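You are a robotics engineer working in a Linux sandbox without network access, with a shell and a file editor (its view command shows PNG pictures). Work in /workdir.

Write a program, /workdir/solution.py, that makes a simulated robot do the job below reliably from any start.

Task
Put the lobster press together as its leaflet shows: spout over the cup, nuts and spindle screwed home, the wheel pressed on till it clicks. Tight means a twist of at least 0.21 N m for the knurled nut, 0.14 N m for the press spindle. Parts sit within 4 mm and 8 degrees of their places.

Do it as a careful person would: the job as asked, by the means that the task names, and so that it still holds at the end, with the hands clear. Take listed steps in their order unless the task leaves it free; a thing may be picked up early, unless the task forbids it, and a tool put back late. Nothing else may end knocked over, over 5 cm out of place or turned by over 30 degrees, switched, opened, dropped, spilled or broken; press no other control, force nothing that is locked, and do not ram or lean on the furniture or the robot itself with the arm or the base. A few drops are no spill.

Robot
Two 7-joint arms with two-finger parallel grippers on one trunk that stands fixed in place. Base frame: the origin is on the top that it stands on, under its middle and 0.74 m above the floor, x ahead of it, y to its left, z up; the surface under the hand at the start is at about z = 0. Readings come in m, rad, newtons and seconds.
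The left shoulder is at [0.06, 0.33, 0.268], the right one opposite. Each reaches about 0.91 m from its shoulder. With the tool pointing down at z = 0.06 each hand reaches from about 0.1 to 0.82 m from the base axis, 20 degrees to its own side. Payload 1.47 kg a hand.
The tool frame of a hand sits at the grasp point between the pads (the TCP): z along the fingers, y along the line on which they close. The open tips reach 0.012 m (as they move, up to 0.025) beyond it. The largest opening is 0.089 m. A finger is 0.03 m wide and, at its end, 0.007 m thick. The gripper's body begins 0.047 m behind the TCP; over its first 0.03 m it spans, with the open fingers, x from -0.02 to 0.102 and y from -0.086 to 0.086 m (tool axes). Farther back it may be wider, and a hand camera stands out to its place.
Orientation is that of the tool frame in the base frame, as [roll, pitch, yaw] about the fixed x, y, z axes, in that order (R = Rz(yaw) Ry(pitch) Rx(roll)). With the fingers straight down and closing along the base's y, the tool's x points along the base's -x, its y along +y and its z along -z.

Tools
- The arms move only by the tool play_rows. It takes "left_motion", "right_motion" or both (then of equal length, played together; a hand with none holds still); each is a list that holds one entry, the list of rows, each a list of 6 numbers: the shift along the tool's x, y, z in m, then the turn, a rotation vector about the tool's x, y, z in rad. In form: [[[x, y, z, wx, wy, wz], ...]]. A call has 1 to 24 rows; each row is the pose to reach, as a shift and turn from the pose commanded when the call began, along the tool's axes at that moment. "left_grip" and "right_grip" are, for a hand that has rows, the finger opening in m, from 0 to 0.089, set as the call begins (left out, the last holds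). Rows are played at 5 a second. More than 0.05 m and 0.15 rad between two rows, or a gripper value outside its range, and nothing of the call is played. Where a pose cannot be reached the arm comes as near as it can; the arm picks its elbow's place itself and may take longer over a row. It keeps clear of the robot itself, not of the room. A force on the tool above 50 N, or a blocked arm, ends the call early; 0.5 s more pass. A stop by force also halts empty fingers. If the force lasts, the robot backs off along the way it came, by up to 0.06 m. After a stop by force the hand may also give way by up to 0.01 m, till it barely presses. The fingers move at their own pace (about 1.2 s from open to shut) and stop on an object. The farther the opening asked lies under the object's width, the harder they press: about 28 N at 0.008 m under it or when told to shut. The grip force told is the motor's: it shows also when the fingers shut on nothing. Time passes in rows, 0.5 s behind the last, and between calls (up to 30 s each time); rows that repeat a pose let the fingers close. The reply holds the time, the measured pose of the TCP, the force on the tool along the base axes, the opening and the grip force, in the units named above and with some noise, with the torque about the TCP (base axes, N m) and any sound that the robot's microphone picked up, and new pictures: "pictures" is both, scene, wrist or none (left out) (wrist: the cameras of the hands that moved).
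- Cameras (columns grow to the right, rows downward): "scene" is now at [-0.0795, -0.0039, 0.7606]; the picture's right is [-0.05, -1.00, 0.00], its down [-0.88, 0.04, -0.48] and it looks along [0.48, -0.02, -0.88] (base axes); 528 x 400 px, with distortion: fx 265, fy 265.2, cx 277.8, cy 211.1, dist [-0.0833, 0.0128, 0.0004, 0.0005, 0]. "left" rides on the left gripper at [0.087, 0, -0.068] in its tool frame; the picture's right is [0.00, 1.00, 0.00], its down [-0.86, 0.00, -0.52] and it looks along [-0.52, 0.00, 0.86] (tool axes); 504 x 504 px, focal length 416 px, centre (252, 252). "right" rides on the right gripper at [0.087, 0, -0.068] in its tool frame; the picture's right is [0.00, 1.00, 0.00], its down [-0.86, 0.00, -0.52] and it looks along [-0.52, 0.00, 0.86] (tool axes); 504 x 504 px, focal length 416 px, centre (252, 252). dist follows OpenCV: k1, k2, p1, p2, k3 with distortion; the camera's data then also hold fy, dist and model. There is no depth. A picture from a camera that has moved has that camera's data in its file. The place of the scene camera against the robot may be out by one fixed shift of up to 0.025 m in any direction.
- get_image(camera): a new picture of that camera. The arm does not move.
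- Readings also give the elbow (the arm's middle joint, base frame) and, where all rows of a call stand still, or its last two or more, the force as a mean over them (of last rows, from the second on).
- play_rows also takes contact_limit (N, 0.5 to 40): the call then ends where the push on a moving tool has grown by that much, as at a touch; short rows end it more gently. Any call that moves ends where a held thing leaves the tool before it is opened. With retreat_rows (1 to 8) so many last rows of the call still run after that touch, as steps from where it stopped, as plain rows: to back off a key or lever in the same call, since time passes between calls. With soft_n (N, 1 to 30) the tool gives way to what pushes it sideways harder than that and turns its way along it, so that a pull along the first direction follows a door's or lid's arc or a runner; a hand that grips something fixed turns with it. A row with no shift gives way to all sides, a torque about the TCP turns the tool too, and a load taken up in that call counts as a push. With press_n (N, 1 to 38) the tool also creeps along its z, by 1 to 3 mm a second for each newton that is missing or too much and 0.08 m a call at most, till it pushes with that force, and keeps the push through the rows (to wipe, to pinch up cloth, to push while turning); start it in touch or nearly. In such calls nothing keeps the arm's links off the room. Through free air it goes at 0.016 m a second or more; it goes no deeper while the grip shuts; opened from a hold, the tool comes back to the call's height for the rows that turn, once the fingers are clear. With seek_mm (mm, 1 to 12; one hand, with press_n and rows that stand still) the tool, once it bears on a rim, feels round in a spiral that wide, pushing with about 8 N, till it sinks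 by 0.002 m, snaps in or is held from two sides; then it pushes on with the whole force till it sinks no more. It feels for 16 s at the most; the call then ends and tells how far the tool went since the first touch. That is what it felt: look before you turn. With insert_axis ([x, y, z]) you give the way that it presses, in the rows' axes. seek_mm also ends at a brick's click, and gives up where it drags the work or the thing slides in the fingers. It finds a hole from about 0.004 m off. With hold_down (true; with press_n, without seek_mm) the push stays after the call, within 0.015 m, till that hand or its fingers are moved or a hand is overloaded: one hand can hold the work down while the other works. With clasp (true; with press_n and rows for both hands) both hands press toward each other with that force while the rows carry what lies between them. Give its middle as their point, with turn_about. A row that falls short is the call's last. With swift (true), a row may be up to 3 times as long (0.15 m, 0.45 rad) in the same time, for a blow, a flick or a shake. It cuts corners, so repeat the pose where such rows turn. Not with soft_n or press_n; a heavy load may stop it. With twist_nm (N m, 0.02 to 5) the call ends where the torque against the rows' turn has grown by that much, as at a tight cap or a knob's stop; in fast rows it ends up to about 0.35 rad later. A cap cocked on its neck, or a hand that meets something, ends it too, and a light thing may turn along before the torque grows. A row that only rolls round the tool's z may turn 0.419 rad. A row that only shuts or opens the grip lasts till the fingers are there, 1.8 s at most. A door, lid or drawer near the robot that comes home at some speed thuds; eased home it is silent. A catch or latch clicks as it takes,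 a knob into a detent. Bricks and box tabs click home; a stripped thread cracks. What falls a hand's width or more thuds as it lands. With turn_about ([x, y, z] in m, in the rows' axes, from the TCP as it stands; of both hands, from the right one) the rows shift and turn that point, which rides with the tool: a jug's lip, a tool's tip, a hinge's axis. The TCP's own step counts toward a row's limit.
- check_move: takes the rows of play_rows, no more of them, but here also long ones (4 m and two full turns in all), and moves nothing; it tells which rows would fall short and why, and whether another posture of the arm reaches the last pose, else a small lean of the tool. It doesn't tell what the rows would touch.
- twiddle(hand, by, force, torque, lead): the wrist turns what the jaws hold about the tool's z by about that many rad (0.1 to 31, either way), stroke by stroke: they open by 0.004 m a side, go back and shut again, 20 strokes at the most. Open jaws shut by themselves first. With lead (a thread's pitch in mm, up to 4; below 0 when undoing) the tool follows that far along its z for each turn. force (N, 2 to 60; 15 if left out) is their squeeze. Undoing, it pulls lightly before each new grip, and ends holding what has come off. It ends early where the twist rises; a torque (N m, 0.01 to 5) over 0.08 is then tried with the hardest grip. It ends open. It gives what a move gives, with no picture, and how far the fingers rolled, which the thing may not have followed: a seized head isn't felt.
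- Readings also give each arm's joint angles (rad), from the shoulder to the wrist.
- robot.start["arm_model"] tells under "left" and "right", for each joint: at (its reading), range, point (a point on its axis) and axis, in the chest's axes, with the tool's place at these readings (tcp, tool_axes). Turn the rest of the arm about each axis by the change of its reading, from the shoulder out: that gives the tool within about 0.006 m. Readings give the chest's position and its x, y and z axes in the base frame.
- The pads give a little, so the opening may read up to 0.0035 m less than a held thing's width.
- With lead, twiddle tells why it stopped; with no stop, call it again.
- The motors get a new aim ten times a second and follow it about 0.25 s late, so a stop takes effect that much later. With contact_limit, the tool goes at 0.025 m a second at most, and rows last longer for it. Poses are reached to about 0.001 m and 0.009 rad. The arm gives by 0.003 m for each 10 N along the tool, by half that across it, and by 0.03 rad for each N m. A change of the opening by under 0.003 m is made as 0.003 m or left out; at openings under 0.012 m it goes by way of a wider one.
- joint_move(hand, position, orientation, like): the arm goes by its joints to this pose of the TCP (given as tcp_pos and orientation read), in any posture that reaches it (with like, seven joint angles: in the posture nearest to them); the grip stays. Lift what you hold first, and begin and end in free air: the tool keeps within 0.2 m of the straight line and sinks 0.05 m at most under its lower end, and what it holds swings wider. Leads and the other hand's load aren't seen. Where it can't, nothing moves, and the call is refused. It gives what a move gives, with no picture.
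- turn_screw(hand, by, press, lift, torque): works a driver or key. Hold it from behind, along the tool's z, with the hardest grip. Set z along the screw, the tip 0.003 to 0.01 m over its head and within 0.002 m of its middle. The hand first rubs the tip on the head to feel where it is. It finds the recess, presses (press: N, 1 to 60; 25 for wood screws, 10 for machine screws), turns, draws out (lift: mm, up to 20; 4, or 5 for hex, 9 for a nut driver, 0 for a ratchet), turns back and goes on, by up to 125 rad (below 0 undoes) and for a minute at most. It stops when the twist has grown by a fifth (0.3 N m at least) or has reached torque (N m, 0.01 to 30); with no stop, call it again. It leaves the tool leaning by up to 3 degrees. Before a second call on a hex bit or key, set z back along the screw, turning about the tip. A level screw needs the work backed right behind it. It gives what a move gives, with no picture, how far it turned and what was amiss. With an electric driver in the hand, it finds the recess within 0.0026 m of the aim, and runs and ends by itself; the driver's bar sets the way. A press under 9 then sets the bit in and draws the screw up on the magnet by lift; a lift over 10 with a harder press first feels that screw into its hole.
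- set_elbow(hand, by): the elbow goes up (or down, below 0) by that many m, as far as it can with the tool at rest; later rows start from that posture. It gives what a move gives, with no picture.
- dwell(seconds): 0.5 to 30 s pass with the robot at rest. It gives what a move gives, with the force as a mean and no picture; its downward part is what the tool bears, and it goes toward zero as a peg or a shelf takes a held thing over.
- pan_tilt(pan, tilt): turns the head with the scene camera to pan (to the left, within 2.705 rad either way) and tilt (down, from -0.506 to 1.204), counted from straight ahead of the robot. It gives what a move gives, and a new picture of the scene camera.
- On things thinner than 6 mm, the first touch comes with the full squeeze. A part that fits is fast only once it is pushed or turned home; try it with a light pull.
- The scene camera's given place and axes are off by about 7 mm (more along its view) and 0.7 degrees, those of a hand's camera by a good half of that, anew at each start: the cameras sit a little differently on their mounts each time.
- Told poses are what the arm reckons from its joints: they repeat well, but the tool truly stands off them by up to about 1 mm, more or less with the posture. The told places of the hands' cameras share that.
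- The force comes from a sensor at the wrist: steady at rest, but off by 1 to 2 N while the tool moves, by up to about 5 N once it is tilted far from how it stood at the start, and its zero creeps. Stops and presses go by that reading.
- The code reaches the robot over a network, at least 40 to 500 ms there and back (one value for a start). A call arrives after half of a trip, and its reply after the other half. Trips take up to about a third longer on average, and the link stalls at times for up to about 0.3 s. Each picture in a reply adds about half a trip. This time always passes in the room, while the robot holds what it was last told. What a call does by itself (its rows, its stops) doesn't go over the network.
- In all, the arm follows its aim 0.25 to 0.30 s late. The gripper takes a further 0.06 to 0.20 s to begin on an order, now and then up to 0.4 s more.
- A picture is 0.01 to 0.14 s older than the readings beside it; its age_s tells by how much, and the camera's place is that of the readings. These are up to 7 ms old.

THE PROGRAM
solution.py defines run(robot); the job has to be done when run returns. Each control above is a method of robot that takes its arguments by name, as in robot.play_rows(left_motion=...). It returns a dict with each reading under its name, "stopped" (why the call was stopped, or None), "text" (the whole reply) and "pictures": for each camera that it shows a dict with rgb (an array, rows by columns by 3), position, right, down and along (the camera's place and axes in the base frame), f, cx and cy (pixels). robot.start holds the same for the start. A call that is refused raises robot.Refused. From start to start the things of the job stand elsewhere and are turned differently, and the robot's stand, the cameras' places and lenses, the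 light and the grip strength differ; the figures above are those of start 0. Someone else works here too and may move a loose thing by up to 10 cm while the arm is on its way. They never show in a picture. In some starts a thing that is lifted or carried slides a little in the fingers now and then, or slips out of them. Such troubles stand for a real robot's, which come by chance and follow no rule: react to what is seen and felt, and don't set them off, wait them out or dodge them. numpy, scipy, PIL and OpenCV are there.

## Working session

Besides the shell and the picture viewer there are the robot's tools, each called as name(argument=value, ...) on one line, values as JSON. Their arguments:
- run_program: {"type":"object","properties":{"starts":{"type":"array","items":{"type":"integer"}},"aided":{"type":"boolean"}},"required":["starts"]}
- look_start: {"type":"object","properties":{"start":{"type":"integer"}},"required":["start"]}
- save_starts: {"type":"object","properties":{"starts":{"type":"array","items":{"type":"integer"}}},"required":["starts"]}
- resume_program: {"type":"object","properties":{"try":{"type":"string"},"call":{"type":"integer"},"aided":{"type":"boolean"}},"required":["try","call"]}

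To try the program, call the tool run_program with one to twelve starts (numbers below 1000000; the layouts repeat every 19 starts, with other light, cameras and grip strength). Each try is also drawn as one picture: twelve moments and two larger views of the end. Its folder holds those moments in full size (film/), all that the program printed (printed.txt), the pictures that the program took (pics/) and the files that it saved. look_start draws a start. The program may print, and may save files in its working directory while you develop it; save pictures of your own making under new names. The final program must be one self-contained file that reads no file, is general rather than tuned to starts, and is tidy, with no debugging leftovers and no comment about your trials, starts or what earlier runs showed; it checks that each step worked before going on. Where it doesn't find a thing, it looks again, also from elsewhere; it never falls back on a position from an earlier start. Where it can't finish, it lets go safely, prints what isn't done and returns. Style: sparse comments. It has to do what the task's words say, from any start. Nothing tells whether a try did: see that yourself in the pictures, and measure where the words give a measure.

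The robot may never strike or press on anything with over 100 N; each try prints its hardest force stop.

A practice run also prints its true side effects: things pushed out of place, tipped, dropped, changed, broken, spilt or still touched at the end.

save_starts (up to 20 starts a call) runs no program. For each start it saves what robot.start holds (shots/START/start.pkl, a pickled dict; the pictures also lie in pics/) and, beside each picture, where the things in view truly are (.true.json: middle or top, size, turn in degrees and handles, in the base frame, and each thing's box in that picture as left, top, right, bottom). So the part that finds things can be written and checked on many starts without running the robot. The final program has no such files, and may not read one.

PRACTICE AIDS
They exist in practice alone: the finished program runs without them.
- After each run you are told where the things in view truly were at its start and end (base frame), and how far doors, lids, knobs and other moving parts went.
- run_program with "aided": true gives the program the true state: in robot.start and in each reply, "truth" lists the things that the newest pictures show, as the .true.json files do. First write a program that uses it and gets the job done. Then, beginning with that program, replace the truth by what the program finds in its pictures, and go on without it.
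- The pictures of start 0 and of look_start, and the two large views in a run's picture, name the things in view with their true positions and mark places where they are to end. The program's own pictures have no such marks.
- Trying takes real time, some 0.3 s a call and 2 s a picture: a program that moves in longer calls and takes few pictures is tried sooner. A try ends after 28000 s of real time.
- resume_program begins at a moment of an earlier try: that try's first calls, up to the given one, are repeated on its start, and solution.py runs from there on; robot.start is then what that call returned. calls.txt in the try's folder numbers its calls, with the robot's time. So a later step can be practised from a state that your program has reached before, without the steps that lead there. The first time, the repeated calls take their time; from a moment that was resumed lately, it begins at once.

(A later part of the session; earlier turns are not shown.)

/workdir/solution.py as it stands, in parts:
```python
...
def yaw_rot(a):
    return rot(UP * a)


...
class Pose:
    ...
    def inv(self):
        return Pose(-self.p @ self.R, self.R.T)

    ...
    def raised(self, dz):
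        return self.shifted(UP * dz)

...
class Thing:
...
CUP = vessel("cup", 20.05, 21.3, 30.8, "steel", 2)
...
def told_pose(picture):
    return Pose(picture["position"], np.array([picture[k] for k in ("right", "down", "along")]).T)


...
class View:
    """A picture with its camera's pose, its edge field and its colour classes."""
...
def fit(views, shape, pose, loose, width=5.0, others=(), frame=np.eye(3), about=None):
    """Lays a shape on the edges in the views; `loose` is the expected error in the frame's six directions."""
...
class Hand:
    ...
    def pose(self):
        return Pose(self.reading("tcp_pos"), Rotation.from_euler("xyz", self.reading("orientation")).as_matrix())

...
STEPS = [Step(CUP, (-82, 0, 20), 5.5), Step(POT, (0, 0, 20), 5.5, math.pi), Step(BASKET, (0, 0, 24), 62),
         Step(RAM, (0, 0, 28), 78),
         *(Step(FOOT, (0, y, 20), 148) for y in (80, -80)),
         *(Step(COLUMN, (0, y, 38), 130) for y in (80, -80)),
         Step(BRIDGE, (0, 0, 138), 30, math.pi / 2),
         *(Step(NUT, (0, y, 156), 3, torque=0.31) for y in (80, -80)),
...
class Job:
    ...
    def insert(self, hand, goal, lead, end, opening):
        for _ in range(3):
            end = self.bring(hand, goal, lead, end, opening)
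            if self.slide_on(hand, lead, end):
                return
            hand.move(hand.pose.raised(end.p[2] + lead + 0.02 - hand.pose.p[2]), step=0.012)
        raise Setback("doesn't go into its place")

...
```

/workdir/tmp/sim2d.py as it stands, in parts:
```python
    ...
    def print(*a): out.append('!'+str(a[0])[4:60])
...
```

```bash
cd /workdir && sed -n 353,430p solution.py; sed -n 2090,2531p solution.py
```

```text
# ---------------------------------------------------------------- the press (sizes in mm)

def rings(*pairs, x=0.0, y=0.0):
    return [hoop(r, z, x, y) for r, z in pairs]


def vessel(name, foot, rim, height, stuff, step):
    inner, floor = rim - 2.45, (foot - 2.35, 3.8)
    outline = [(0, 0), (foot - 2, 0), (foot, 2), (rim, height), (inner, height), floor, (0, floor[1])]
    return Shape(name, [Lathe(outline, stuff=stuff)], rings(*outline[1 if stuff == "copper" else 2:6]), 0.0, step, (89, 180))


def make_base():
    solids, lines = [Block((-117.5, -107.5, 0), (61.5, 107.5, 19.9), "dark", rounding=3.6)], []
    for inner, outer, x in ((47.15, 51, 0), (21.4, 25.2, -82)):
        solids.append(Lathe([(inner, 20), (outer, 20), (outer, 25.35), (inner, 25.35)], (x, 0, 0), "brass"))
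        lines += rings((inner, 25.35), (outer, 25.35), x=x)
    for side in (-1, 1):
        solids.append(Lathe([(0, 20), (4.75, 20), (4.75, 166.8), (3.8, 167.8), (0, 167.8)], (0, 80 * side, 0)))
        lines += rings((4, 167.8), y=80 * side) + rings((5.6, 20.3), x=-98, y=88 * side)
    return Shape("base", solids, lines, math.tau, 3)


def make_board():
    plate = Block((-109.5, -114.5, 0), (109.5, 114.5, 8), "wood")
    holder = Lathe([(6.5, 8), (12.5, 8), (12.5, 37), (6.5, 37)], (22, 80, 0), "wood")
    pegs = [Lathe([(0, 8), (4.5, 8), (4.5, 24), (0, 24)], (80, y, 0), "wood") for y in (20, 80)]
    return Shape("board", [plate, holder, *pegs], plate.lines() + rings((6.5, 37), (12.5, 37), x=22, y=80), math.tau, 4)


def make_leaflet():
    sheet = Block((0, -210, 0), (1, 210, 297), "paper", Pose(R=rot([0, 0.468, 0])))
    flap = Block((0, -210, 0), (193, 210, 1), "paper")
    return Shape("leaflet", [sheet, flap], [sheet.lines()[i] for i in (1, 2, 6, 9)], math.tau, 8)


def make_bridge():
    bar = Block((-97.6, -14.7, 0), (97.6, 14.7, 17.7))
    holes = (-80, 5.85), (0, 6.75), (80, 5.85)
    bores = [Lathe([(0, -2), (r, -2), (r, 20), (0, 20)], (x, 0, 0), hole=True) for x, r in holes]
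    lines = bar.lines() + [line for x, r in holes for line in rings((r, 17.7), (r, 0), x=x)]
    return Shape("bridge", [bar, *bores], lines, math.pi, 2.5, (90,), lambda points: np.abs(points[:, 1]) < 0.014)


def make_wheel():
    hub = Lathe([(0, 0), (11.9, 0), (11.9, 22), (6, 27), (0, 27)], stuff="brass")
    spokes = [Tube([heading(a) * r + UP * 8.8 for r in (12, 39.5)], 2.5, "brass") for a in np.radians(range(30, 360, 60))]
    rim = Torus(43.9, 8.8, 4.7, "dark")
    return Shape("wheel", [rim, hub, *spokes], rings((11.9, 22), (11.9, 0), (5.9, 0)), math.pi / 3, 2.5, (160, 180))


BASE, BOARD, LEAFLET, BRIDGE, WHEEL = make_base(), make_board(), make_leaflet(), make_bridge(), make_wheel()
CUP = vessel("cup", 20.05, 21.3, 30.8, "steel", 2)
POT_BODY = vessel("pot", 45.85, 45.85, 65.7, "steel", 3)
SPOUT = Shape("spout", [Tube([(47, 0, 42.3), (63, 0, 47), (74.1, 0, 43)], 4.3)],
              [Pose((74.1, 0, 43), rot([0, 1.92, 0]))(hoop(4.3, 0))], math.tau)
POT = Shape("pot", POT_BODY.solids + SPOUT.solids, [line / MM for line in POT_BODY.lines + SPOUT.lines],
            math.tau, 3, POT_BODY.tips)
BASKET = vessel("basket", 41, 41, 81.8, "copper", 3)
RAM = Shape("ram", [Lathe([(0, 0), (35.3, 0), (36.3, 1), (36.3, 6), (8.9, 10), (8.9, 79), (14, 79), (14, 95.7),
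                           (12.5, 97.2), (0, 97.2)])],
            rings((36.3, 0.7), (36.3, 6), (14, 79), (12.5, 97.2)), step=2.5, tips=(104, 180))
FOOT = Shape("foot", [Lathe([(6.5, 0), (15, 0), (15.8, 1), (15.8, 17), (15, 18), (6.6, 18), (5.6, 17), (5.6, 1)],
                            stuff="brass")],
             rings((15, 18), (6.6, 18), (15.8, 17), (15.8, 1), (15, 0), (6.6, 0)), step=1.5, tips=(90,))
COLUMN = Shape("column", [Lathe([(6.6, 0), (11.5, 0), (11.5, 6), (10.5, 7), (10.5, 93), (11.5, 94), (11.5, 99.8),
                                 (6.6, 99.8), (5.5, 98.6), (5.5, 1.2)])],
               rings((11.5, 0), (11.5, 99.8), (6.6, 0), (6.6, 99.8), (5.5, 98.6), (5.5, 1.2)), tips=(90,))
NUT = Shape("nut", [Lathe([(6.1, 0), (11.8, 0), (14.55, 3.5), (14.55, 15.8), (9.5, 20), (5, 24), (0, 25), (0, 14), (5.1, 14),
                           (5.1, 1)], stuff="brass")],
            rings((14.55, 15.8), (11.8, 0), (5.1, 1)), step=1.5, tips=(90, 135, 180), blunt=rings((14.55, 3.5)),
            telltale=lambda points: (norm(points[:, :2]) < 0.006) & (points[:, 2] < 0.002))
SPINDLE = Shape("spindle", [Lathe([(0, 0), (4.2, 0), (5.9, 3), (5.9, 28.2), (0, 28.2)]),
                            Lathe([(0, 28.2), (13.7, 28.2), (13.7, 42.4), (0, 42.4)], stuff="brass"),
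                            Lathe([(0, 42.4), (4.85, 42.4), (4.85, 56.7), (3.7, 57.7), (0, 57.7)])],
                rings((4.2, 0), (13.7, 28.2), (13.7, 42.4), (3.7, 57.7)), step=1.5, tips=(74, 90, 122, 180))
KIT = {BASKET: 1, WHEEL: 1, POT: 1, BRIDGE: 1, RAM: 1, COLUMN: 2, SPINDLE: 1, FOOT: 2, NUT: 2, CUP: 1}

# ---------------------------------------------------------------- the job

THREAD_PITCH, THREAD_LENGTH = 1.5, 9.3 * MM
# These have too much play to jam, but may end up off centre.
ROOMY = (BASKET, RAM)


class Step:
    """A part's place on the base (mm). It starts to engage `lead` above where it rests before it is made fast."""

    def __init__(self, shape, place, lead, yaw=0.0, torque=0.0):
        self.shape, self.lead, self.torque = shape, lead * MM, torque
        self.place = Pose(vec(*place) * MM, yaw_rot(yaw))
        self.rest = self.place.raised(THREAD_LENGTH if torque else 1.2 * MM if shape is WHEEL else 0.0)


STEPS = [Step(CUP, (-82, 0, 20), 5.5), Step(POT, (0, 0, 20), 5.5, math.pi), Step(BASKET, (0, 0, 24), 62),
         Step(RAM, (0, 0, 28), 78),
         *(Step(FOOT, (0, y, 20), 148) for y in (80, -80)),
         *(Step(COLUMN, (0, y, 38), 130) for y in (80, -80)),
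         Step(BRIDGE, (0, 0, 138), 30, math.pi / 2),
         *(Step(NUT, (0, y, 156), 3, torque=0.31) for y in (80, -80)),
         Step(SPINDLE, (0, 0, 127.8), 19, torque=0.21), Step(WHEEL, (0, 0, 170.2), 14.5)]


def aligned(hand, goal):
    """The tool pose, near the present one, that puts the held part at the goal."""
    now, period = hand.pose @ hand.held.pose, hand.held.shape.period
    R = swing(now.axis, goal.axis)
    if period:
        turn = rotvec(goal.R @ (R @ now.R).T) @ goal.axis
        R = rot(goal.axis * ((turn + period / 2) % period - period / 2)) @ R
    return Pose(goal.p, R @ now.R) @ hand.held.pose.inv()


def off_centre(pose, goal):
    return norm((pose.p - goal.p)[:2])


def sits_right(found, goal, leeway=1.0):
    shift, turn = found.pose.gap_to(goal)
    return found.score > 0.45 and shift < 0.0032 * leeway and turn < 0.1 * leeway


class Job:
    def __init__(self, robot):
        self.link, self.world = Link(robot), World()
        self.hands = [Hand(name, self.link, self.world) for name in HANDS]
        self.hands[0].other, self.hands[1].other = self.hands[1], self.hands[0]
        self.eyes, self.planner = Eyes(self.link, self.world, self.hands), Planner(self.world, self.hands)
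        self.lost, self.awkward, self.seated, self.done = [], [], {}, []

    def survey(self):
        for _ in range(3):
            with self.recovering("bench"):
                self.eyes.find_press()
                views = [view for hand in self.hands for view in self.eyes.calibrate(hand)]
                return self.eyes.search(self.world.base.pose.p, 0.5, {}, views)
        raise Hopeless("the bench could not be surveyed")

    def in_sight(self, shape):
        """Searches the bench if no such part is known, at last doubting all the other parts."""
        world = self.world
        for doubted in (SMALL_BRASS if shape in SMALL_BRASS else (), KIT):
            if not any(t.shape is shape for t in world.loose):
                world.loose = [t for t in world.loose if t.shape not in doubted]
                self.eyes.search(world.base.pose.p, 0.6, {shape: (*shape.tips, 22, 45, 67, 112, 135)}, limit=24)
        return any(t.shape is shape for t in world.loose)

    def choose(self, step):
        """A plan that takes a part to its place, or else to a handier spot."""
        world, planner, shape = self.world, self.planner, step.shape
        parts, goal, best = [t for t in world.loose if t.shape is shape], world.base.pose @ step.rest, None
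        parts = [t for t in parts if off_centre(t.pose, goal) < 0.03] or parts
        for part in parts:
            if sum(norm(part.middle - p) < 0.02 for p in self.awkward) >= 4:
                self.shove(part)
            if shape in (FOOT, COLUMN) and part.tilt > 0.7:
                part.pose = planner.handier_end(part, goal, step.lead)
        for part in parts:
            best = planner.plan(part, goal, step.lead, best.cost if best else DEAREST) or best
        if best is not None:
            detour = best.cost > DEAR and planner.staging(best.part, goal, step.lead, best.cost - 1.5)
            return detour or best, not detour
        for part in parts:
            best = planner.turning_over(part) or planner.clearing(part, goal, step.lead)
            best = best or planner.staging(part, goal, step.lead) or planner.unblocking(part) or planner.freeing(part)
            if best is not None:
                return best, False
        planner.forget()
        self.awkward += [parts[-1].middle] * 2
        world.loose.remove(parts[-1])
        raise Lost(shape, parts[-1].middle, "can't be grasped as it lies")

    def shove(self, part):
        """Pushes a part that has resisted several tries to another spot."""
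        self.awkward = [p for p in self.awkward if norm(part.middle - p) > 0.02]
        hand, start, end = self.planner.shoving(part) or (None,) * 3
        if hand is not None:
            hand.other.park()
            hand.travel(start.raised(0.08), [start, end], grip=0.0)
            if hand.sink(start.p[2], 0.005, 5):
                hand.move(hand.pose.raised(0.002))
            if hand.pose.p[2] < start.p[2] + 0.011:
                hand.move(end.raised(hand.pose.p[2] - start.p[2]), step=0.005, contact_limit=10)
            hand.move(hand.pose.raised(0.08), step=0.012)
            self.world.loose.remove(part)
            raise Lost(part.shape, part.middle, "had to be pushed elsewhere first")

    def approach(self, plan):
        """Brings the open fingers round the part, measuring it on the way."""
        hand, part, planned = plan.hand, plan.part, plan.tool
        hand.other.park()
        hand.travel(way_in(planned)[0], way_in(planned)[1:], grip=plan.opening)
        for distance in (0.04, 0.012):
            if not self.eyes.confirm(part, hand.look()):
                self.world.loose.remove(part)
                raise Lost(part.shape, part.middle, "is no longer where it was")
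            shift, turn = planned.gap_to(plan.tool)
            if shift > 0.012 or turn > 0.2 or self.planner.finger_room(plan.tool, plan.opening, part) < 0:
                raise Moved("lies otherwise than it seemed")
            if hand.move(backed(plan.tool, distance), step=0.012, contact_limit=6):
                raise Setback("the hand met something")
        if hand.move(plan.tool, step=0.004, contact_limit=5) and hand.pose.gap_to(plan.tool)[0] > 0.003:
            raise Setback("the fingers met something")

    def take(self, plan):
        hand, part = plan.hand, plan.part
        try:
            self.approach(plan)
            hand.grip(0.0)
            if abs(hand.gap - plan.grasp.width) > plan.grasp.doubt:
                hand.grip(plan.opening)
                raise Setback("the fingers missed it")
        except Setback as trouble:
            self.awkward.append(part.middle)
            if not isinstance(trouble, (Lost, Moved)):
                self.planner.failed.append((hand, plan.tool))
                part.close_views = []
            if hand.pose.gap_to(plan.tool)[0] < 0.08:
                hand.move(backed(hand.pose, 0.07), step=0.02)
            raise
        held, planned = hand.pose.inv() @ part.pose, plan.tool.inv() @ part.pose
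        held.p[1] = planned.p[1]
        hand.held, hand.pinch = Thing(part.shape, held), hand.gap
        self.world.loose.remove(part)
        hand.lift()

    def bring(self, hand, goal, lead, end, opening):
        """Holds the part just above the goal; gives the tool pose that will set it there."""
        hand.travel(end.raised(lead + HOVER), way_out(end))
        self.eyes.check_hold(hand)
        end = aligned(hand, goal)
        if self.planner.finger_room(end, opening) < -0.001:
            raise Setback("has slid too far in the fingers")
        way = glide(hand.pose, end.raised(lead + 0.01)) + glide(end.raised(lead + 0.01), end)
        if len(hand.arm.follow(hand.q, way)) <= len(way):
            hand.travel(end.raised(lead + HOVER), way_out(end))
        hand.move(end.raised(lead + 0.012))
        hand.settle(end.raised(lead + 0.004))
        return end

    def slide_on(self, hand, lead, end):
        """Lowers the held part into its place; False if it stays on the rim."""
        def above():
            return hand.pose.p[2] - end.p[2]

        rim = max(lead - 0.0035, 0.003)
        hand.sink(end.p[2] + max(lead - 0.01, -0.004), 0.002, 6)
        if above() > rim and lead > 0.004:
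            hand.seek(8, 3)
        if above() > rim + (0.002 if lead < 0.004 else 0):
            return False
        for free_it in (lambda: hand.seek(10, 2), hand.relax) * 2 * (lead > 0.006):
            if above() > 0.008:
                hand.sink(end.p[2] + 0.005, 0.005, 9)
            if above() < 0.008:
                hand.sink(end.p[2] - 0.004, 0.002, 6)
            if above() < (0.02 if hand.held.shape in ROOMY else 0.003):
                break
            free_it()
        return above() < max(0.003, lead - 0.03)

    def insert(self, hand, goal, lead, end, opening):
        for _ in range(3):
            end = self.bring(hand, goal, lead, end, opening)
            if self.slide_on(hand, lead, end):
                return
            hand.move(hand.pose.raised(end.p[2] + lead + 0.02 - hand.pose.p[2]), step=0.012)
        raise Setback("doesn't go into its place")

    def let_go(self, hand, opening):
        hand.held = None
        hand.grip(opening)
        hand.move(backed(hand.pose, 0.075), step=0.02)

    def set_down(self, hand, goal, end, opening):
        part = Thing(hand.held.shape, goal)
        end = self.bring(hand, goal, 0.0, end, opening)
        hand.sink(end.p[2] - 0.006, 0.002, 4)
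        self.let_go(hand, opening)
        part.restaged = True
        if askew(part):
            self.lost.append(Lost(part.shape, part.middle, "may have toppled"))
        else:
            self.world.loose.append(part)

    def pass_over(self, giver):
        """Has the other hand take the held part by its top."""
        taker, (arrival, grasp, spin) = giver.other, self.planner.meeting(giver)
        giver.go([arrival])
        giver.settle(giver.arm.tool(arrival[1]))
        self.eyes.check_hold(giver)
        part = Thing(giver.held.shape, giver.pose @ giver.held.pose)
        tool, opening = grasp.on(part.pose, spin), grasp.width + 0.016
        taker.travel(tool.shifted(-PARTING * tool.axis), [tool], grip=opening)
        taker.settle(tool.shifted(-0.022 * tool.axis))
        taker.move(tool, step=0.004, contact_limit=4)
        taker.grip(0.0)
        if abs(taker.gap - grasp.width) < grasp.doubt:
            taker.held, taker.pinch, giver.held = Thing(part.shape, taker.pose.inv() @ part.pose), taker.gap, None
        for hand in sorted(self.hands, key=lambda h: h.held is not None):
            if hand.held is None:
                hand.grip(opening)
            hand.move(hand.pose.shifted(-PARTING * hand.pose.axis), step=0.012)

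    def put_aside(self, hand):
        """Sets the held part down on a free spot: as it rests well, or failing that as it hangs."""
        shape, planner = hand.held.shape, self.planner
        grasp = Grasp(0.0, hand.held.pose.inv(), hand.pinch, spins_of(shape))
        hand.other.park()
        for goal in itertools.chain(*planner.rests(hand, shape)):
            leave = planner.easiest(hand, planner.stances(shape, goal, grasp), hand.pose, hand.other.body(), lead=0.0)[1]
            if leave is not None:
                return self.set_down(hand, goal, grasp.on(goal, leave[0]), leave[1])
        self.lay_down(hand)

    def lay_down(self, hand):
        shape, opening = hand.held.shape, hand.pinch + 0.014
        for spot, yaw in itertools.product(self.planner.free_spots(hand, shape), (0, 1.5, -1.5, 3)):
            end = Pose(spot, tool_down(hand.pose.yaw + math.pi + yaw))
            end = end.raised(spot[2] - hand.outline().at(end).lowest()[0])
            if any(hand.arrivals([end.raised(0.06), end])):
                hand.travel(end.raised(0.06), [end])
                hand.sink(end.p[2] - 0.01, 0.003, 4)
                self.let_go(hand, opening)
                self.lost.append(Lost(shape, spot, "was laid down"))
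                return
        raise Setback("can't be put down")

    def shift(self, plan):
        self.take(plan)
        if plan.goal is None:
            self.pass_over(plan.hand)
        else:
            self.set_down(plan.hand, plan.goal, plan.grasp.on(plan.goal, plan.end_spin), plan.release)

    def boxed_in(self):
        """The parts that the hands will hardly get at once the parts before them are on the press."""
        for i, step in enumerate(STEPS):
            placed = [Thing(s.shape, self.world.base.pose @ s.place) for s in STEPS[:i]]
            loose = [t for t in self.world.loose if any(t.shape is s.shape for s in STEPS[i:])]
            for part in loose:
                near = part.shape is step.shape and placed and self.world.base.distance(part.middle[None])[0] < 0.16
                if near and not any(self.planner.imagining(loose, placed).options(part.shape, part.pose, part, 1.1)):
                    yield part

    def make_room(self):
        for _ in range(6):
            with self.recovering("part beside the press"):
                self.tidy_up()
                plans = (self.planner.staging(part) or self.planner.unblocking(part) for part in self.boxed_in())
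                plan = next(filter(None, plans), None)
                if plan is None:
                    return
                self.shift(plan)

    def put(self, step):
        plan, direct = self.choose(step)
        hand = plan.hand
        if not direct:
            self.shift(plan)
            raise Moved(f"has to wait till the {plan.part.shape.name} is moved" if plan.part.shape is not step.shape
                        else "had to be set down elsewhere first")
        self.take(plan)
        goal = hand.site @ step.rest
        end, again = plan.grasp.on(goal, plan.end_spin), off_centre(plan.part.pose, goal) < 0.01
        try:
            self.insert(hand, goal, step.lead, end, plan.release)
            if again and step.shape in ROOMY:
                hand.move(hand.pose.shifted((aligned(hand, goal).p - hand.pose.p) * [1, 1, 0]), step=0.001, contact_limit=8)
        except Lost as lost:
            if norm((lost.near - goal.p)[:2]) > 0.015:
                raise
        except Setback:
            self.planner.failed.append((hand, end))
            raise
        self.let_go(hand, plan.release)
        self.accept(hand, step, again)

    def accept(self, hand, step, again=False):
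        found, goal = self.eyes.inspect(hand, step.shape, step.rest), hand.site @ step.rest
        if found.score < 0.45:
            raise Lost(step.shape, goal.p, "doesn't show in its place")
        if not sits_right(found, goal) or step.shape in ROOMY and not again and off_centre(found.pose, goal) > 0.0023:
            self.world.loose.append(found)
            raise Moved("doesn't sit right")
        self.seated[step] = Thing(step.shape, self.world.base.pose @ step.rest)
        self.world.placed.append(self.seated[step])

    def find_in_place(self, step):
        """The last resort for a part that is nowhere on the bench."""
        try:
            self.accept(min(self.hands, key=lambda h: h.parked), step)
        except Lost as lost:
            raise Hopeless(f"the {step.shape.name} is not in sight") from lost

    def reach_over(self, part, tool_in_part, opening):
        """Brings a hand, pointing straight down, to a part that is on the press."""
        grasp = Grasp(0.0, tool_in_part, opening, np.arange(24) * math.tau / 24)
        stances = [(0.0, grasp.on(part.pose, spin), spin, opening) for spin in grasp.spins]
        rated = [(*self.planner.easiest(h, stances, h.pose, h.other.parked_body()), h) for h in self.hands]
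        _, stance, hand = min(rated, key=lambda r: r[0] + 0.6 * r[2].parked)
        if stance is None:
            raise Setback("is out of reach")
        tool = grasp.on(hand.site @ self.world.base.pose.inv() @ part.pose, stance[0])
        self.planner.failed.append((hand, tool))
        hand.other.park()
        hand.travel(tool.raised(0.04), [tool], grip=opening)
        hand.settle(tool.raised(0.018))
        return hand, tool

    def screw_home(self, step):
        part = self.seated[step]
        point, width, past = SCREW_HOLDS[step.shape]
        grip = Pose(vec(*point) * MM + UP * (tip_depth(width * MM) - past * MM), DOWN)
        hand, _ = self.reach_over(part, grip, (width + 14) * MM)
        home, stops = (hand.site @ step.place @ grip).p, []
        hand.sink(home[2] + 0.004, 0.004, 6)
        for height in (0.004, 0.004, *[0.0012] * 5):
            hand.settle(Pose(home + height * UP, swing(hand.pose.axis, -UP) @ hand.pose.R))
            stops.append(hand.act("twiddle", hand=hand.name, by=15.0, lead=THREAD_PITCH, torque=step.torque) or "")
            tight, missed = ["torque" in stop for stop in stops[-2:]] == [True, True], "nothing" in stops[-1]
            if tight or missed:
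                break
        hand.move(hand.pose.raised(0.06), step=0.02, grip=0.07)
        found = self.eyes.inspect(hand, step.shape, step.place)
        if missed and found.score < 0.45:
            self.world.placed.remove(self.seated.pop(step))
            raise Lost(step.shape, home, "has come off")
        if not tight or found.pose.gap_to(hand.site @ step.place)[0] > 0.003:
            raise Setback("isn't screwed home")
        part.pose = self.world.base.pose @ step.place

    def press_home(self, step):
        """Pushes on the hub with the shut fingers until it clicks."""
        part, quiet = self.seated[step], self.seated[step].quiet
        hand, tool = self.reach_over(part, Pose(UP * (0.027 + tip_depth(0)), DOWN), 0.0)
        hand.sink(tool.p[2] - 0.005, 0.002, 4)
        for force in (20, 30, 38):
            if not any(word in " ".join(self.link.sounds[quiet:]) for word in ("snap", "click")):
                hand.play([hand.pose] * 10, press_n=force)
        hand.move(hand.pose.raised(0.06), step=0.02)
        if not any(word in " ".join(self.link.sounds[quiet:]) for word in ("snap", "click")):
            raise Setback("hasn't clicked")

    def tidy_up(self):
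        """Puts down what a hand still holds and looks for what went astray."""
        for hand in self.hands:
            if hand.held is not None:
                self.put_aside(hand)
        while self.lost:
            lost = self.lost.pop()
            self.eyes.search(lost.near, 0.12, {lost.shape: lost.shape.tips}, limit=12)

    @contextmanager
    def recovering(self, name):
        try:
            yield
        except (Setback, ValueError, IndexError) as trouble:
            if isinstance(trouble, Lost):
                name = trouble.shape.name
                self.lost.append(trouble)
            print(f"The {name}: {trouble}.")

    def carry_out(self, step):
        self.planner.forget()
        for _ in range(24):
            with self.recovering(step.shape.name):
                self.tidy_up()
                quiet = len(self.link.sounds)
                if step not in self.seated:
                    if self.in_sight(step.shape):
                        self.put(step)
                    else:
                        self.find_in_place(step)
                    self.seated[step].quiet = quiet
                if step.torque:
                    self.screw_home(step)
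                elif step.shape is WHEEL:
                    self.press_home(step)
                self.done.append(step)
                return
        raise Hopeless(f"the {step.shape.name} could not be put in place")

    def review(self):
        """A last look at the two parts that nothing holds in place."""
        hand = min(self.hands, key=lambda h: h.parked)
        for step in STEPS[1::-1]:
            if not sits_right(self.eyes.inspect(hand, step.shape, step.place), hand.site @ step.place, 1.25):
                self.done.remove(step)

    def withdraw(self):
        """Leaves both hands empty and clear of the press."""
        for hand in self.hands:
            with self.recovering("last part"):
                if hand.held is not None:
                    self.put_aside(hand)
            with self.recovering("last part"):
                if hand.held is not None:
                    hand.sink(0.0, 0.005, 4)
                    self.let_go(hand, hand.pinch + 0.014)
            with self.recovering(f"{hand.name} arm"):
                if self.world.base is not None:
                    hand.park()


def run(robot):
    job = Job(robot)
    try:
        job.survey()
        job.make_room()
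        for step in STEPS:
            job.carry_out(step)
        with job.recovering("press"):
            job.review()
    except Hopeless as trouble:
        print(f"Giving up: {trouble}.")
    finally:
        job.withdraw()
    left = [step.shape.name for step in STEPS if step not in job.done]
    print("Not done: " + ", ".join(left) + "." if left else "The press is put together.")
```

```bash
cd /workdir && ls runs/044_start169/pics/*.png | xargs -n1 basename | tr '\n' ' '; python - <<'E'
import glob, os
from PIL import Image, ImageDraw
fs=sorted(glob.glob('runs/044_start169/pics/*.png'))
sel=[f for f in fs if os.path.basename(f)[:3] in ('053','060','090','094')]+fs[-4:]
W=Image.new('RGB',(504*4,504*2))
for i,f in enumerate(sel[:8]):
    im=Image.open(f).convert('RGB'); ImageDraw.Draw(im).text((5,5),os.path.basename(f),fill=(255,255,0))
    W.paste(im,(504*(i%4),504*(i//4)))
W.save('tmp/cup169.png')
E
```

```text
000_left.png 000_right.png 000_scene.png 001_scene.png 006_left.png 010_left.png 014_left.png 019_right.png 023_right.png 027_right.png 031_right.png 035_right.png 040_right.png 043_right.png 053_right.png 060_right.png 067_left.png 070_left.png 079_left.png 090_left.png 094_left.png 097_left.png 100_left.png 109_left.png 118_left.png 124_left.png 127_left.png 136_left.png 145_left.png 151_right.png 153_right.png 162_right.png 174_right.png 182_left.png 184_left.png 193_left.png 205_left.png 211_right.png 214_right.png 223_right.png 234_right.png 237_right.png 240_right.png 248_right.png 257_right.png 262_left.png 264_left.png 273_left.png 283_left.png 287_left.png 289_left.png 298_left.png 307_left.png 329_left.png 335_right.png 338_right.png 346_right.png 358_right.png 364_right.png 367_right.png 370_right.png 376_right.png 378_right.png 386_right.png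 395_right.png 422_right.png 426_right.png 428_right.png 436_right.png 445_right.png 467_right.png 471_right.png 474_right.png 482_right.png 491_right.png 504_right.png 507_right.png 508_right.png 
```

View /workdir/tmp/cup169.png

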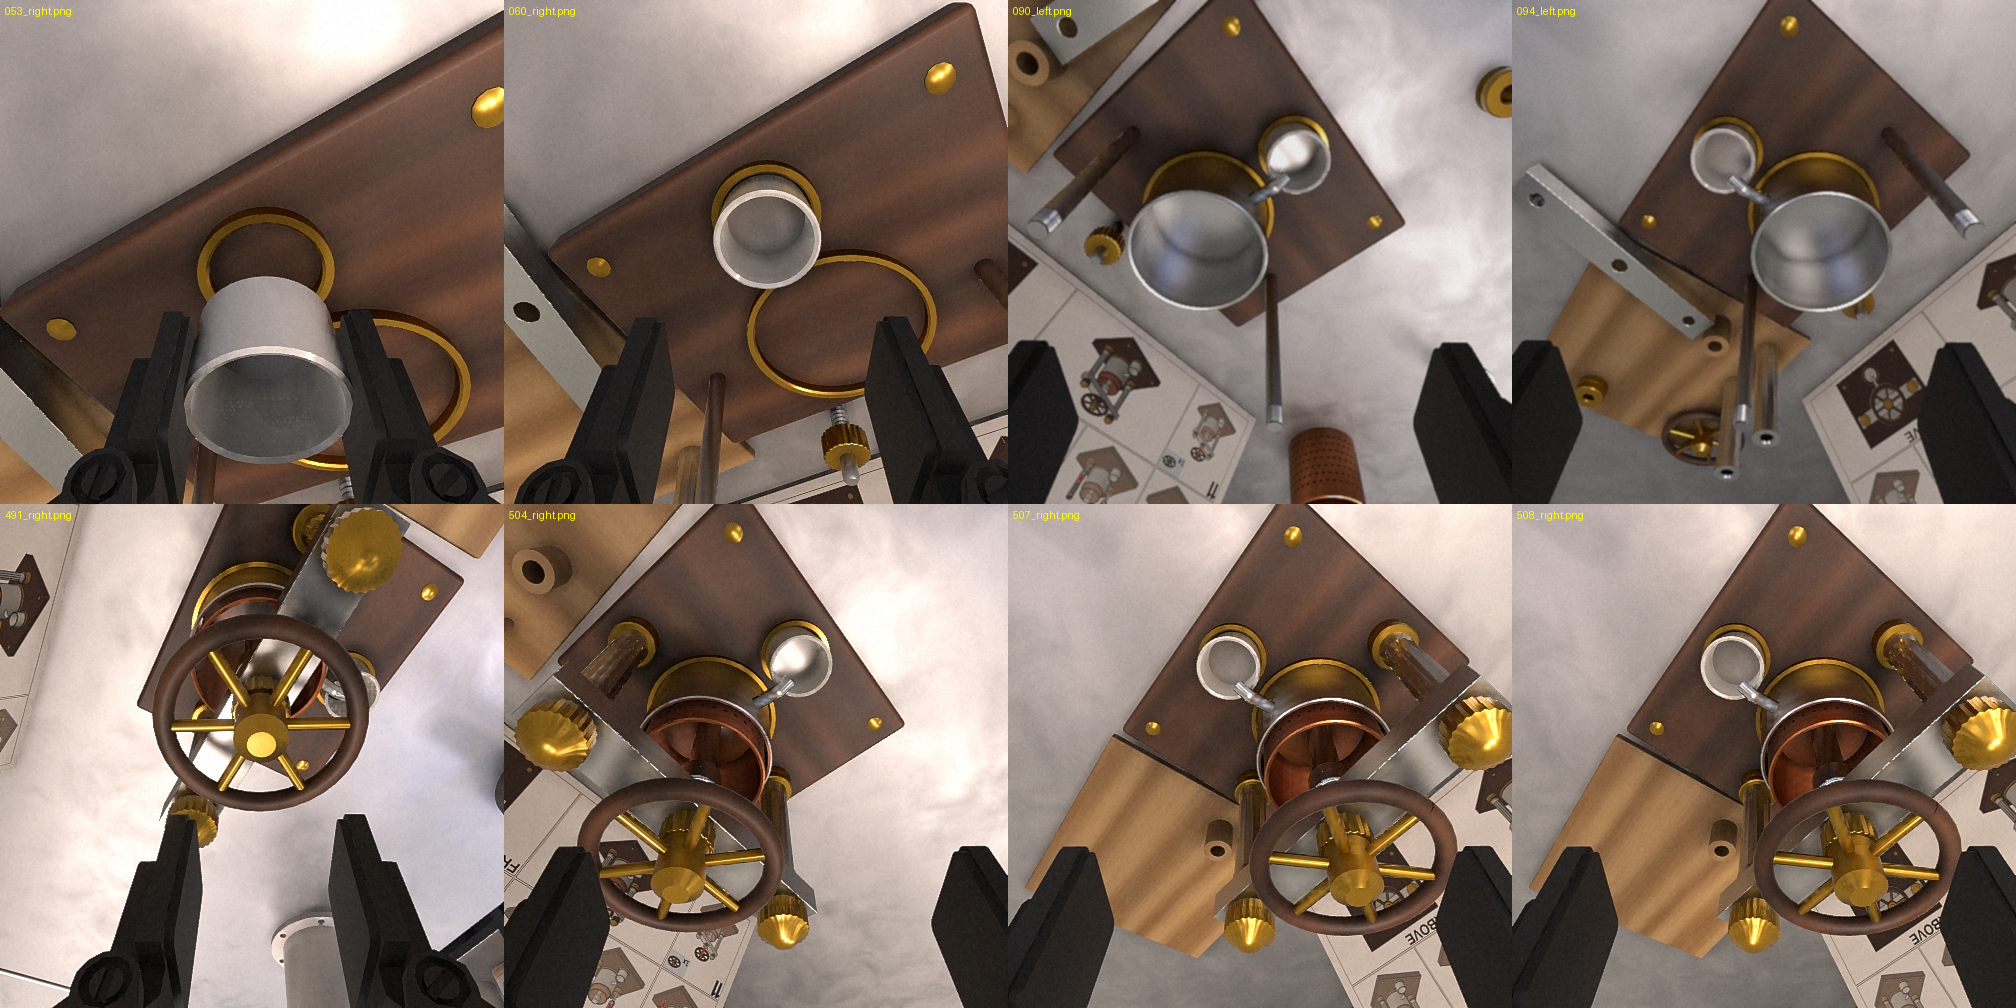

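```bash
cd /workdir && sed -n 431,683p solution.py; grep -n "def inspect" -A32 solution.py; cat runs/044_start169/pics/504_right.json; ls dev
```

```text
# ---------------------------------------------------------------- pictures

def tip_depth(gap):
    """How far the fingertips stand out beyond the tool point at this opening."""
    return float(np.interp(gap, [0, 0.02, 0.032, 0.05, 0.07, 0.089], [24.5, 25, 24.7, 22.6, 18.6, 12.1])) * MM


def finger_blocks(gap):
    half, tip = gap / 2 / MM, tip_depth(gap) / MM
    sizes = [((-15, half, tip - 42), (15.5, half + 7.8, tip)),
             ((-8, half + 6, tip - 45), (8, half + 13, tip - 10)),
             ((-15, half + 2, tip - 75), (15, half + 21, tip - 39)),
             ((-8, half + 15, tip - 80), (8, half + 45, tip - 46))]
    return [Block(low, high, frame=Pose(R=np.diag([1.0, side, 1.0]))) for side in (-1, 1) for low, high in sizes]


def told_pose(picture):
    return Pose(picture["position"], np.array([picture[k] for k in ("right", "down", "along")]).T)


def sample(image, uv):
    uv = uv.astype(np.float32)
    return cv2.remap(image, uv[..., 0], uv[..., 1], cv2.INTER_CUBIC, borderMode=cv2.BORDER_REPLICATE)


class View:
    """A picture with its camera's pose, its edge field and its colour classes."""

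    def __init__(self, picture, pose):
        self.rgb, self.f, self.pose = np.ascontiguousarray(picture["rgb"]), picture["f"], pose
        self.centre = vec(picture["cx"], picture["cy"]) - 0.5
        self.frame = np.ones(self.rgb.shape[:2], np.uint8)
        if "dist" in picture:
            self.straighten(picture)
        self.frame[:3] = self.frame[-3:] = self.frame[:, :3] = self.frame[:, -3:] = 0
        self.free, self.vote_maps, self.tool, self.gap = self.frame, {}, None, None
        self.analyse()

    def mount_on(self, tool, mount, gap):
        self.tool, self.gap, self.pose, self.free = tool, gap, tool @ mount, self.frame.copy()
        for block in finger_blocks(gap):
            self.blank(tool(block.corners()), 3)

    def straighten(self, picture):
        lens = np.array([[self.f, 0, self.centre[0]], [0, picture.get("fy", self.f), self.centre[1]], [0, 0, 1]])
        self.f, self.centre = self.f * 1.4, self.centre * 1.5
        plain = np.array([[self.f, 0, self.centre[0]], [0, self.f, self.centre[1]], [0, 0, 1]])
        size = tuple(int(1.5 * n) for n in self.rgb.shape[1::-1])
        maps = cv2.initUndistortRectifyMap(lens, np.array(picture["dist"], float), None, plain, size, cv2.CV_32FC1)
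        self.rgb = cv2.remap(self.rgb, *maps, cv2.INTER_CUBIC, borderMode=cv2.BORDER_REPLICATE)
        self.frame = cv2.remap(self.frame, *maps, cv2.INTER_NEAREST)

    def blank(self, points, margin):
        """Leaves out the part of the picture that a convex body covers."""
        ahead = points[self.pose.local(points)[:, 2] > 0.02]
        if len(ahead) > 2:
            hull = cv2.convexHull(self.project(ahead).round().astype(np.int32))
            cv2.fillConvexPoly(self.free, hull, 0)
            cv2.polylines(self.free, [hull], True, 0, 2 * margin)

    def analyse(self):
        image = cv2.GaussianBlur(self.rgb.astype(np.float32), (0, 0), 0.8)
        self.light = light = image.mean(2)
        plain = (np.ptp(image, axis=2) < 0.22 * light) & (light > 50) & (light < 235)
        if plain.sum() > 500:
            white = np.median(image[plain] / light[plain, None], 0)
            image = image / white
        red, green, blue = image.transpose(2, 0, 1)
        self.field = np.zeros(light.shape + (2,), np.float32)
        for layer in (light, 0.5 * (red + green) - blue, red - green):
            layer = layer - 0.7 * cv2.GaussianBlur(layer, (0, 0), 4)
            gx, gy = (cv2.Scharr(layer, cv2.CV_32F, *d, scale=1 / 32) for d in ((1, 0), (0, 1)))
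            self.field += np.dstack([gx * gx - gy * gy, 2 * gx * gy])
        self.field /= (cv2.GaussianBlur(light, (0, 0), 10)[..., None] + 60) ** 2
        self.grain = max(0.006, 2.6 * math.sqrt(np.percentile(norm(self.field)[self.free > 0], 35)))
        self.yellow, self.red = np.log((green + 8) / (blue + 8)), np.log((red + 8) / (green + 8))

    def votes(self, slack):
        """For eight edge directions, how much each pixel speaks for such an edge within `slack` pixels."""
        if slack not in self.vote_maps:
            energy = norm(self.field)
            ridge = energy >= 0.75 * cv2.dilate(energy, np.ones((3, 3)))
            disc = cv2.getStructuringElement(cv2.MORPH_ELLIPSE, (2 * slack + 1,) * 2)
            maps = []
            for a in np.arange(8) * math.pi / 4:
                agreement = np.maximum(self.field @ np.float32([math.cos(a), math.sin(a)]) / (energy + 1e-12), 0)
                near = cv2.dilate(ridge * agreement ** 3 * energy / (energy + np.float32(self.grain ** 2)), disc)
                near = cv2.GaussianBlur(near, (0, 0), 0.5 * slack)
                maps.append(near - 0.12 - 0.6 * cv2.blur(near, (41, 41)))
            self.vote_maps[slack] = np.array(maps, np.float32)
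        return self.vote_maps[slack]

    def project(self, points):
        d = self.pose.local(points)
        return self.centre + self.f * d[..., :2] / np.maximum(d[..., 2:], 0.01)

    def ray(self, uv):
        uv = (np.asarray(uv, float) - self.centre) / self.f
        return np.concatenate([uv, np.ones_like(uv[..., :1])], -1) @ self.pose.R.T

    def at_height(self, uv, z):
        way = self.ray(uv)
        return self.pose.p + way * ((z - self.pose.p[2]) / np.minimum(way[..., 2:], -0.05))

    def shows(self, points):
        u, v = np.moveaxis(self.project(points).round().astype(int), -1, 0)
        rows, columns = self.free.shape
        return self.free[np.clip(v, 0, rows - 1), np.clip(u, 0, columns - 1)] > 0


class Trace:
    """A shape's visible edges in one view, with the picture's edges that lie across each."""

    def __init__(self, view, shape, pose, width, others=()):
        points, along = shape.edges(pose.local(view.pose.p))
        self.view, self.total = view, len(points)
        seen = view.shows(pose(points))
        for other in others:
            seen[seen] = ~other.hides(pose(points[seen]), view.pose.p)
        self.points, along = points[seen], along[seen]
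        self.uv = view.project(pose(self.points))
        tangent = view.project(pose(self.points + along * 1e-4)) - self.uv
        self.weight = np.minimum(norm(tangent) / 1e-4 * shape.step / 3, 1.0)
        tangent = unit(tangent)
        self.normal = tangent[:, ::-1] * [-1, 1]
        s = np.arange(-width - 0.5, width + 0.6, 0.5)
        self.offset = self.strength = np.zeros((0, len(s) - 2))
        if not seen.any():
            return
        across = self.uv[:, None] + s[:, None] * self.normal[:, None]
        field = sum(sample(view.field, across + t * tangent[:, None]) for t in (-1.2, 0, 1.2)) / 3
        nx, ny = self.normal.T
        energy = np.maximum(field[..., 0] * (nx * nx - ny * ny)[:, None] + field[..., 1] * (2 * nx * ny)[:, None], 0)
        before, here, after = energy[:, :-2], energy[:, 1:-1], energy[:, 2:]
        peak = (here > before) & (here >= after)
        self.offset = s[1:-1] + 0.25 * peak * (before - after) / np.minimum(before - 2 * here + after, -1e-12)
        halo = 0.2 * (cv2.dilate(here, np.ones((1, 17))) - here)
        self.strength = peak * here / (here + halo + view.grain ** 2)

    def shift(self, pose):
        return np.einsum("ij,ij->i", self.view.project(pose(self.points)) - self.uv, self.normal)

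    def pull(self, shift, spread):
        """How far each edge point should move, and how much that counts."""
        d = self.offset - shift[:, None]
        w = self.strength ** 2 * np.exp(-0.5 * (d / spread) ** 2)
        total = w.sum(1) + 1e-9
        return (w * d).sum(1) / total, self.weight * total / (total + 0.25)

    def support(self, pose):
        d = self.offset - self.shift(pose)[:, None]
        return (self.strength * np.exp(-0.5 * (d / 0.9) ** 2)).max(1, initial=0)


def nudged(pose, about, x):
    """The pose moved by x[:3] and turned by x[3:] about a point."""
    return pose.turned(rot(x[3:]), about).shifted(x[:3])


def settle(traces, slopes, start, spreads):
    """Robust least squares for unknowns with a unit prior, given how each trace shifts with them."""
    x = start.copy()
    for spread in spreads:
        H, g = np.eye(len(x)), -x
        for trace, J in zip(traces, slopes):
            d, w = trace.pull(J @ (x - start), spread)
            w = w * 0.25 / spread ** 2
            H, g = H + (J.T * w) @ J, g + J.T @ (w * d)
        x = x + np.linalg.solve(H, g)
    return x


def dark_bore(view, pose, others):
    """Above zero if a bore shows darker than the bottom face round it, below zero if it should but doesn't."""
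    points = pose(np.vstack([hoop(r, 0)[::10] for r in (3.2, 8.6)]) * MM)
    hidden = angle(-pose.axis, view.pose.p - pose.p) > 1.15 or not view.shows(points).all()
    if hidden or any(other.hides(points, view.pose.p).any() for other in others):
        return 0.0
    bore, face = np.median(sample(view.light, view.project(points).reshape(2, -1, 2)), 1)
    return np.clip(math.log((face + 8) / (bore + 8)), 0, 0.9) - 0.35


def fit(views, shape, pose, loose, width=5.0, others=(), frame=np.eye(3), about=None):
    """Lays a shape on the edges in the views; `loose` is the expected error in the frame's six directions."""
    about = pose(shape.middle) if about is None else about
    basis = np.kron(np.eye(2), frame) * loose
    x = np.zeros(6)
    for spreads in ([0.6 * width, 0.45 * width, 0.3 * width], [0.35 * width, 1.5, 1.2], [1.0, 0.8, 0.8]):
        now = nudged(pose, about, basis @ x)
        traces = [Trace(v, shape, now, math.ceil(2.2 * spreads[0] + 1), others) for v in views]
        probes = [nudged(pose, about, basis @ (x + 0.01 * e)) for e in np.eye(6)]
        slopes = [np.stack([t.shift(p) for p in probes], 1) / 0.01 for t in traces]
        x = settle(traces, slopes, x, np.repeat(spreads, 2))
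    thing = Thing(shape, nudged(pose, about, basis @ x))
    weights, supports = np.array([(t.weight.sum(), t.weight @ t.support(thing.pose)) for t in traces]).T
    thing.score, thing.scores = supports.sum() / (weights.sum() + 2), supports / (weights + 2)
    thing.evidence = (supports - 0.45 * weights).sum()
    if shape in (NUT, WHEEL):
        thing.evidence += 0.25 * weights @ [dark_bore(view, thing.pose, others) for view in views]
    if shape.telltale:
        marks = np.concatenate([t.support(thing.pose)[shape.telltale(t.points)] for t in traces])
        if len(marks) > 5:
            thing.score = min(thing.score, 0.15 + marks.sum() / (len(marks) + 2))
    thing.seen = sum(len(t.points) for t in traces) / max(1, sum(t.total for t in traces))
    return thing


def scan(view, votes, pose, edges, shifts):
    """For each shift of the posed edges, how much the votes speak for them."""
    points, along = edges
    _, rows, columns = votes.shape
    tangent = view.project(pose(points + 1e-3 * along)) - view.project(pose(points))
    weight = np.minimum(norm(tangent) / (norm(tangent).max() * 0.7), 1).astype(np.float32)
    layer = np.round(np.arctan2(tangent[:, 0], -tangent[:, 1]) * 8 / math.pi).astype(np.int32) % 8
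    places = view.pose.local(pose(points)).astype(np.float32)
    x, y, z = (shifts @ view.pose.R).astype(np.float32).T[:, :, None] + places.T[:, None]
    scale = view.f / np.maximum(z, 0.01)
    u = np.clip(x * scale + float(view.centre[0] + 0.5), 0, columns - 1).astype(np.int32)
    v = np.clip(y * scale + float(view.centre[1] + 0.5), 0, rows - 1).astype(np.int32)
    return votes.ravel()[(layer * rows + v) * columns + u] @ weight / weight.sum()


def sweep(view, shape, rests, centre, reach, free, slack=2, count=3, floor=None):
    """Slides a shape over the bench in each resting pose; gives the poses with the most edges behind them."""
    votes = view.votes(slack) * free
    cell = 1.1 * slack * norm(view.pose.p - centre) / view.f
    side = min(40, math.ceil(2 * reach / cell))
    spread = (np.arange(side) - (side - 1) / 2) * cell
    square = np.stack(np.meshgrid(spread, spread, [0.0]), -1).reshape(-1, 3)
    tiles = math.ceil(2 * reach / (side * cell) - 0.01)
    found = []
    for i in np.ndindex(tiles, tiles):
        middle = centre * [1, 1, 0] + vec(*(np.array(i) - (tiles - 1) / 2), 0) * side * cell
        tile = square + UP * (floor(middle + square)[:, None] if floor else 0)
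        tile = tile[~np.isnan(tile[:, 2])]
        if not view.shows(middle + tile + rests[0](shape.middle)).any():
            continue
        for rest in rests:
            pose = rest.shifted(middle)
            score = scan(view, votes, pose, shape.sketch(pose.local(view.pose.p)), tile)
            for _ in range(2):
                best = score.argmax()
                found.append((float(score[best]), pose, tile[best]))
                score[norm(tile - tile[best]) < 0.015] = -1
    kept = []
    for score, pose, shift in sorted(found, key=lambda f: -f[0]):
        thing = Thing(shape, pose.shifted(shift), score)
        if all(norm(thing.middle - k.middle) > 0.015 for k in kept):
            kept.append(thing)
        if len(kept) == count:
            break
    return kept

1723:    def inspect(self, hand, shape, place):
1724-        """The part that should sit at the place, as it shows from near the hand or else from two more sides."""
1725-        goal, views = hand.site @ place, shape is POT and self.face(hand) or [hand.look()]
1726-        covers = [t for t in self.world.things() if t.pose.gap_to(goal)[0] > 0.02 or t.shape is not shape]
1727-        for turn in (0, 2.1, -2.1):
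1728-            if turn:
1729-                yaws = views[0].tool.yaw + math.pi + turn + vec(0, 0.5, -0.5, 1, -1)
1730-                poses = [vantage(goal(shape.middle), d, a) for a in yaws for d in (0.25, 0.36)]
1731-                views += filter(None, [self.visit(hand, poses)])
1732-            seated = fit(views, shape, goal, SEATED, 4, covers)
1733-            if shape is POT:
1734-                seated = fit(views, shape, with_spout(views, seated.pose, covers).pose, SEATED, 3, covers)
1735-            if seated.score > 0.55 and seated.seen > 0.25:
1736-                return seated
1737-        starts = [goal.raised(dz) for dz in (0, 0.005, 0.01)]
1738-        return max((fit(views, shape, pose, PROPPED, 8, covers) for pose in starts), key=lambda t: t.evidence)
1739-
1740-
1741-# ---------------------------------------------------------------- choosing a grasp
1742-
1743-# Cost, point between the pads, width there and how far the tips reach past that point (mm).
1744-HOLDS = {
1745-    CUP: [(0, (0, 0, 20), 42, 10), (0.6, (0, 0, 26), 42, 5)],
1746-    POT: [(0, (0, y, 50), 6, 14) for y in (-43.3, 43.3)],
1747-    BASKET: [(0, (0, 0, 74), 82, 7)] + [(0.8, (0, y, 74), 6, 7) for y in (-38.3, 38.3)],
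1748-    RAM: [(0, (0, 0, 89), 27.8, 11)],
1749-    FOOT: [(0, (0, 0, 10), 31.8, 6), (0.7, (0, 0, 14), 31.8, 3.5)],
1750-    COLUMN: [(0, (0, 0, 88), 22.4, 10), (1.0, (0, 0, 66), 21, 3.5)],
1751-    BRIDGE: [(abs(x) / 30, (x, 0, 10), 30, 6.5) for x in (0, -22, 22, -45, 45)],
1752-    NUT: [(0, (0, 0, 10), 29, 6.5), (0.7, (0, 0, 13), 29, 3)],
1753-    SPINDLE: [(0, (0, 0, 35.5), 27.6, 4.5)],
1754-    WHEEL: [(0, (0, 0, 17), 23.8, 3.5)],
1755-}
{"position": [0.2142, -0.0884, 0.3255], "right": [-0.7811, 0.6244, 0.0029], "down": [0.5345, 0.6662, 0.5201], "along": [0.3228, 0.4078, -0.8541], "f": 415.5, "cx": 252.0, "cy": 252.0, "age_s": 0.022}aid.py
all.py
base0.py
base1.py
blob.sh
build.sh
bundle.py
data.py
dims.py
drop.py
drop2.py
drop3.py
ed.py
final.py
flip.py
hooks.py
joint.py
kin0.py
obs11.py
off.py
offline.py
p_cal.py
p_close.py
p_phys.py
p_r1.py
p_r2.py
p_self.py
p_survey.py
p_sv2.py
pnp.py
resurvey.py
sim.py
sim2.py
viz.py
```

```bash
cd /workdir && grep -n "^SEATED\|^PROPPED\|SEATED =\|PROPPED =" -A2 solution.py; cat > tmp/cupcheck.py <<'E'
import sys, json, glob, os, math
sys.path.insert(0,'/workdir')
sys.dont_write_bytecode=True
import numpy as np
from PIL import Image
import solution as S
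def load(f):
    d=json.load(open(f[:-4]+'.json')); d['rgb']=np.array(Image.open(f).convert('RGB'))
    return S.View(d,S.told_pose(d))
def measure(files, base0):
    placed=[S.Thing(s.shape,s.place) for s in S.STEPS[1:]]
    views=[]
    for f,full in files:
        v=load(f)
        oth=[S.Thing(t.shape,base0@t.pose) for t in placed][:full]+[S.Thing(S.CUP,base0@S.STEPS[0].place)]
        b=S.fit([v],S.BASE,base0,np.array([.006,.006,.006,.02,.02,.03]),10,oth)
        b=S.fit([v],S.BASE,b.pose,np.array([.003,.003,.003,.015,.015,.015]),4,oth)
        v.pose=b.pose.inv()@v.pose
        views.append(v); print(os.path.basename(f),'base score %.2f'%b.score)
    for dz in (0,0.002,0.004):
        c=S.fit(views,S.CUP,S.STEPS[0].place.raised(dz),np.array([.003,.003,.003,.15,.15,1e-6]),5,placed)
        c=S.fit(views,S.CUP,c.pose,np.array([.003,.003,.003,.15,.15,1e-6]),3,placed)
        print(' cup middle off (mm)',np.round((c.middle-S.STEPS[0].place(S.CUP.middle))*1000,1),'tilt %.1f deg'%math.degrees(c.tilt),'axis',np.round(c.pose.axis,3),'score %.2f'%c.score)
r='runs/044_start169/pics/'
base0=S.Pose(np.array([0.3363,0.0037,0.0]),S.yaw_rot(-0.006))
measure([(r+'504_right.png',99),(r+'507_right.png',99)],base0)
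measure([(r+'090_left.png',1),(r+'094_left.png',1),(r+'060_right.png',0)],base0)
E
python tmp/cupcheck.py
```

```text
1248:PROPPED = vec(0.004, 0.004, 0.004, 0.15, 0.15, 0.08)
1249-SMALL_BRASS = (FOOT, NUT, SPINDLE)
1250-# Flipped about this height (mm), a part looks much the same.
--
1462:SEATED = vec(0.001, 0.001, 0.001, 0.005, 0.005, 0.04)
1463-FINGER_EDGES = [[(15, 46.4, 11.5), (15, 50.4, 11.5)], [(12, 44.4, 11.2), (-11, 44.4, 11.2)],
1464-                [(-14.05, 44.4, 8.2), (-14.05, 44.4, -8.8)], [(15, 52.2, 10), (15, 52.2, -4)]]
504_right.png base score 0.89
507_right.png base score 0.82
 cup middle off (mm) [-0.1 -0.1  0.5] tilt 7.5 deg axis [-0.115  0.061  0.992] score 0.70
 cup middle off (mm) [-0.1 -0.1  0.5] tilt 7.5 deg axis [-0.115  0.061  0.991] score 0.70
 cup middle off (mm) [-0.1 -0.1  0.5] tilt 7.5 deg axis [-0.115  0.061  0.992] score 0.70
090_left.png base score 0.82
094_left.png base score 0.80
060_right.png base score 0.69
 cup middle off (mm) [-0.1  0.1  1.1] tilt 7.6 deg axis [-0.118  0.06   0.991] score 0.70
 cup middle off (mm) [-0.1  0.1  1.1] tilt 7.6 deg axis [-0.118  0.06   0.991] score 0.70
 cup middle off (mm) [-0.1  0.1  1.1] tilt 7.6 deg axis [-0.118  0.06   0.991] score 0.70
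```

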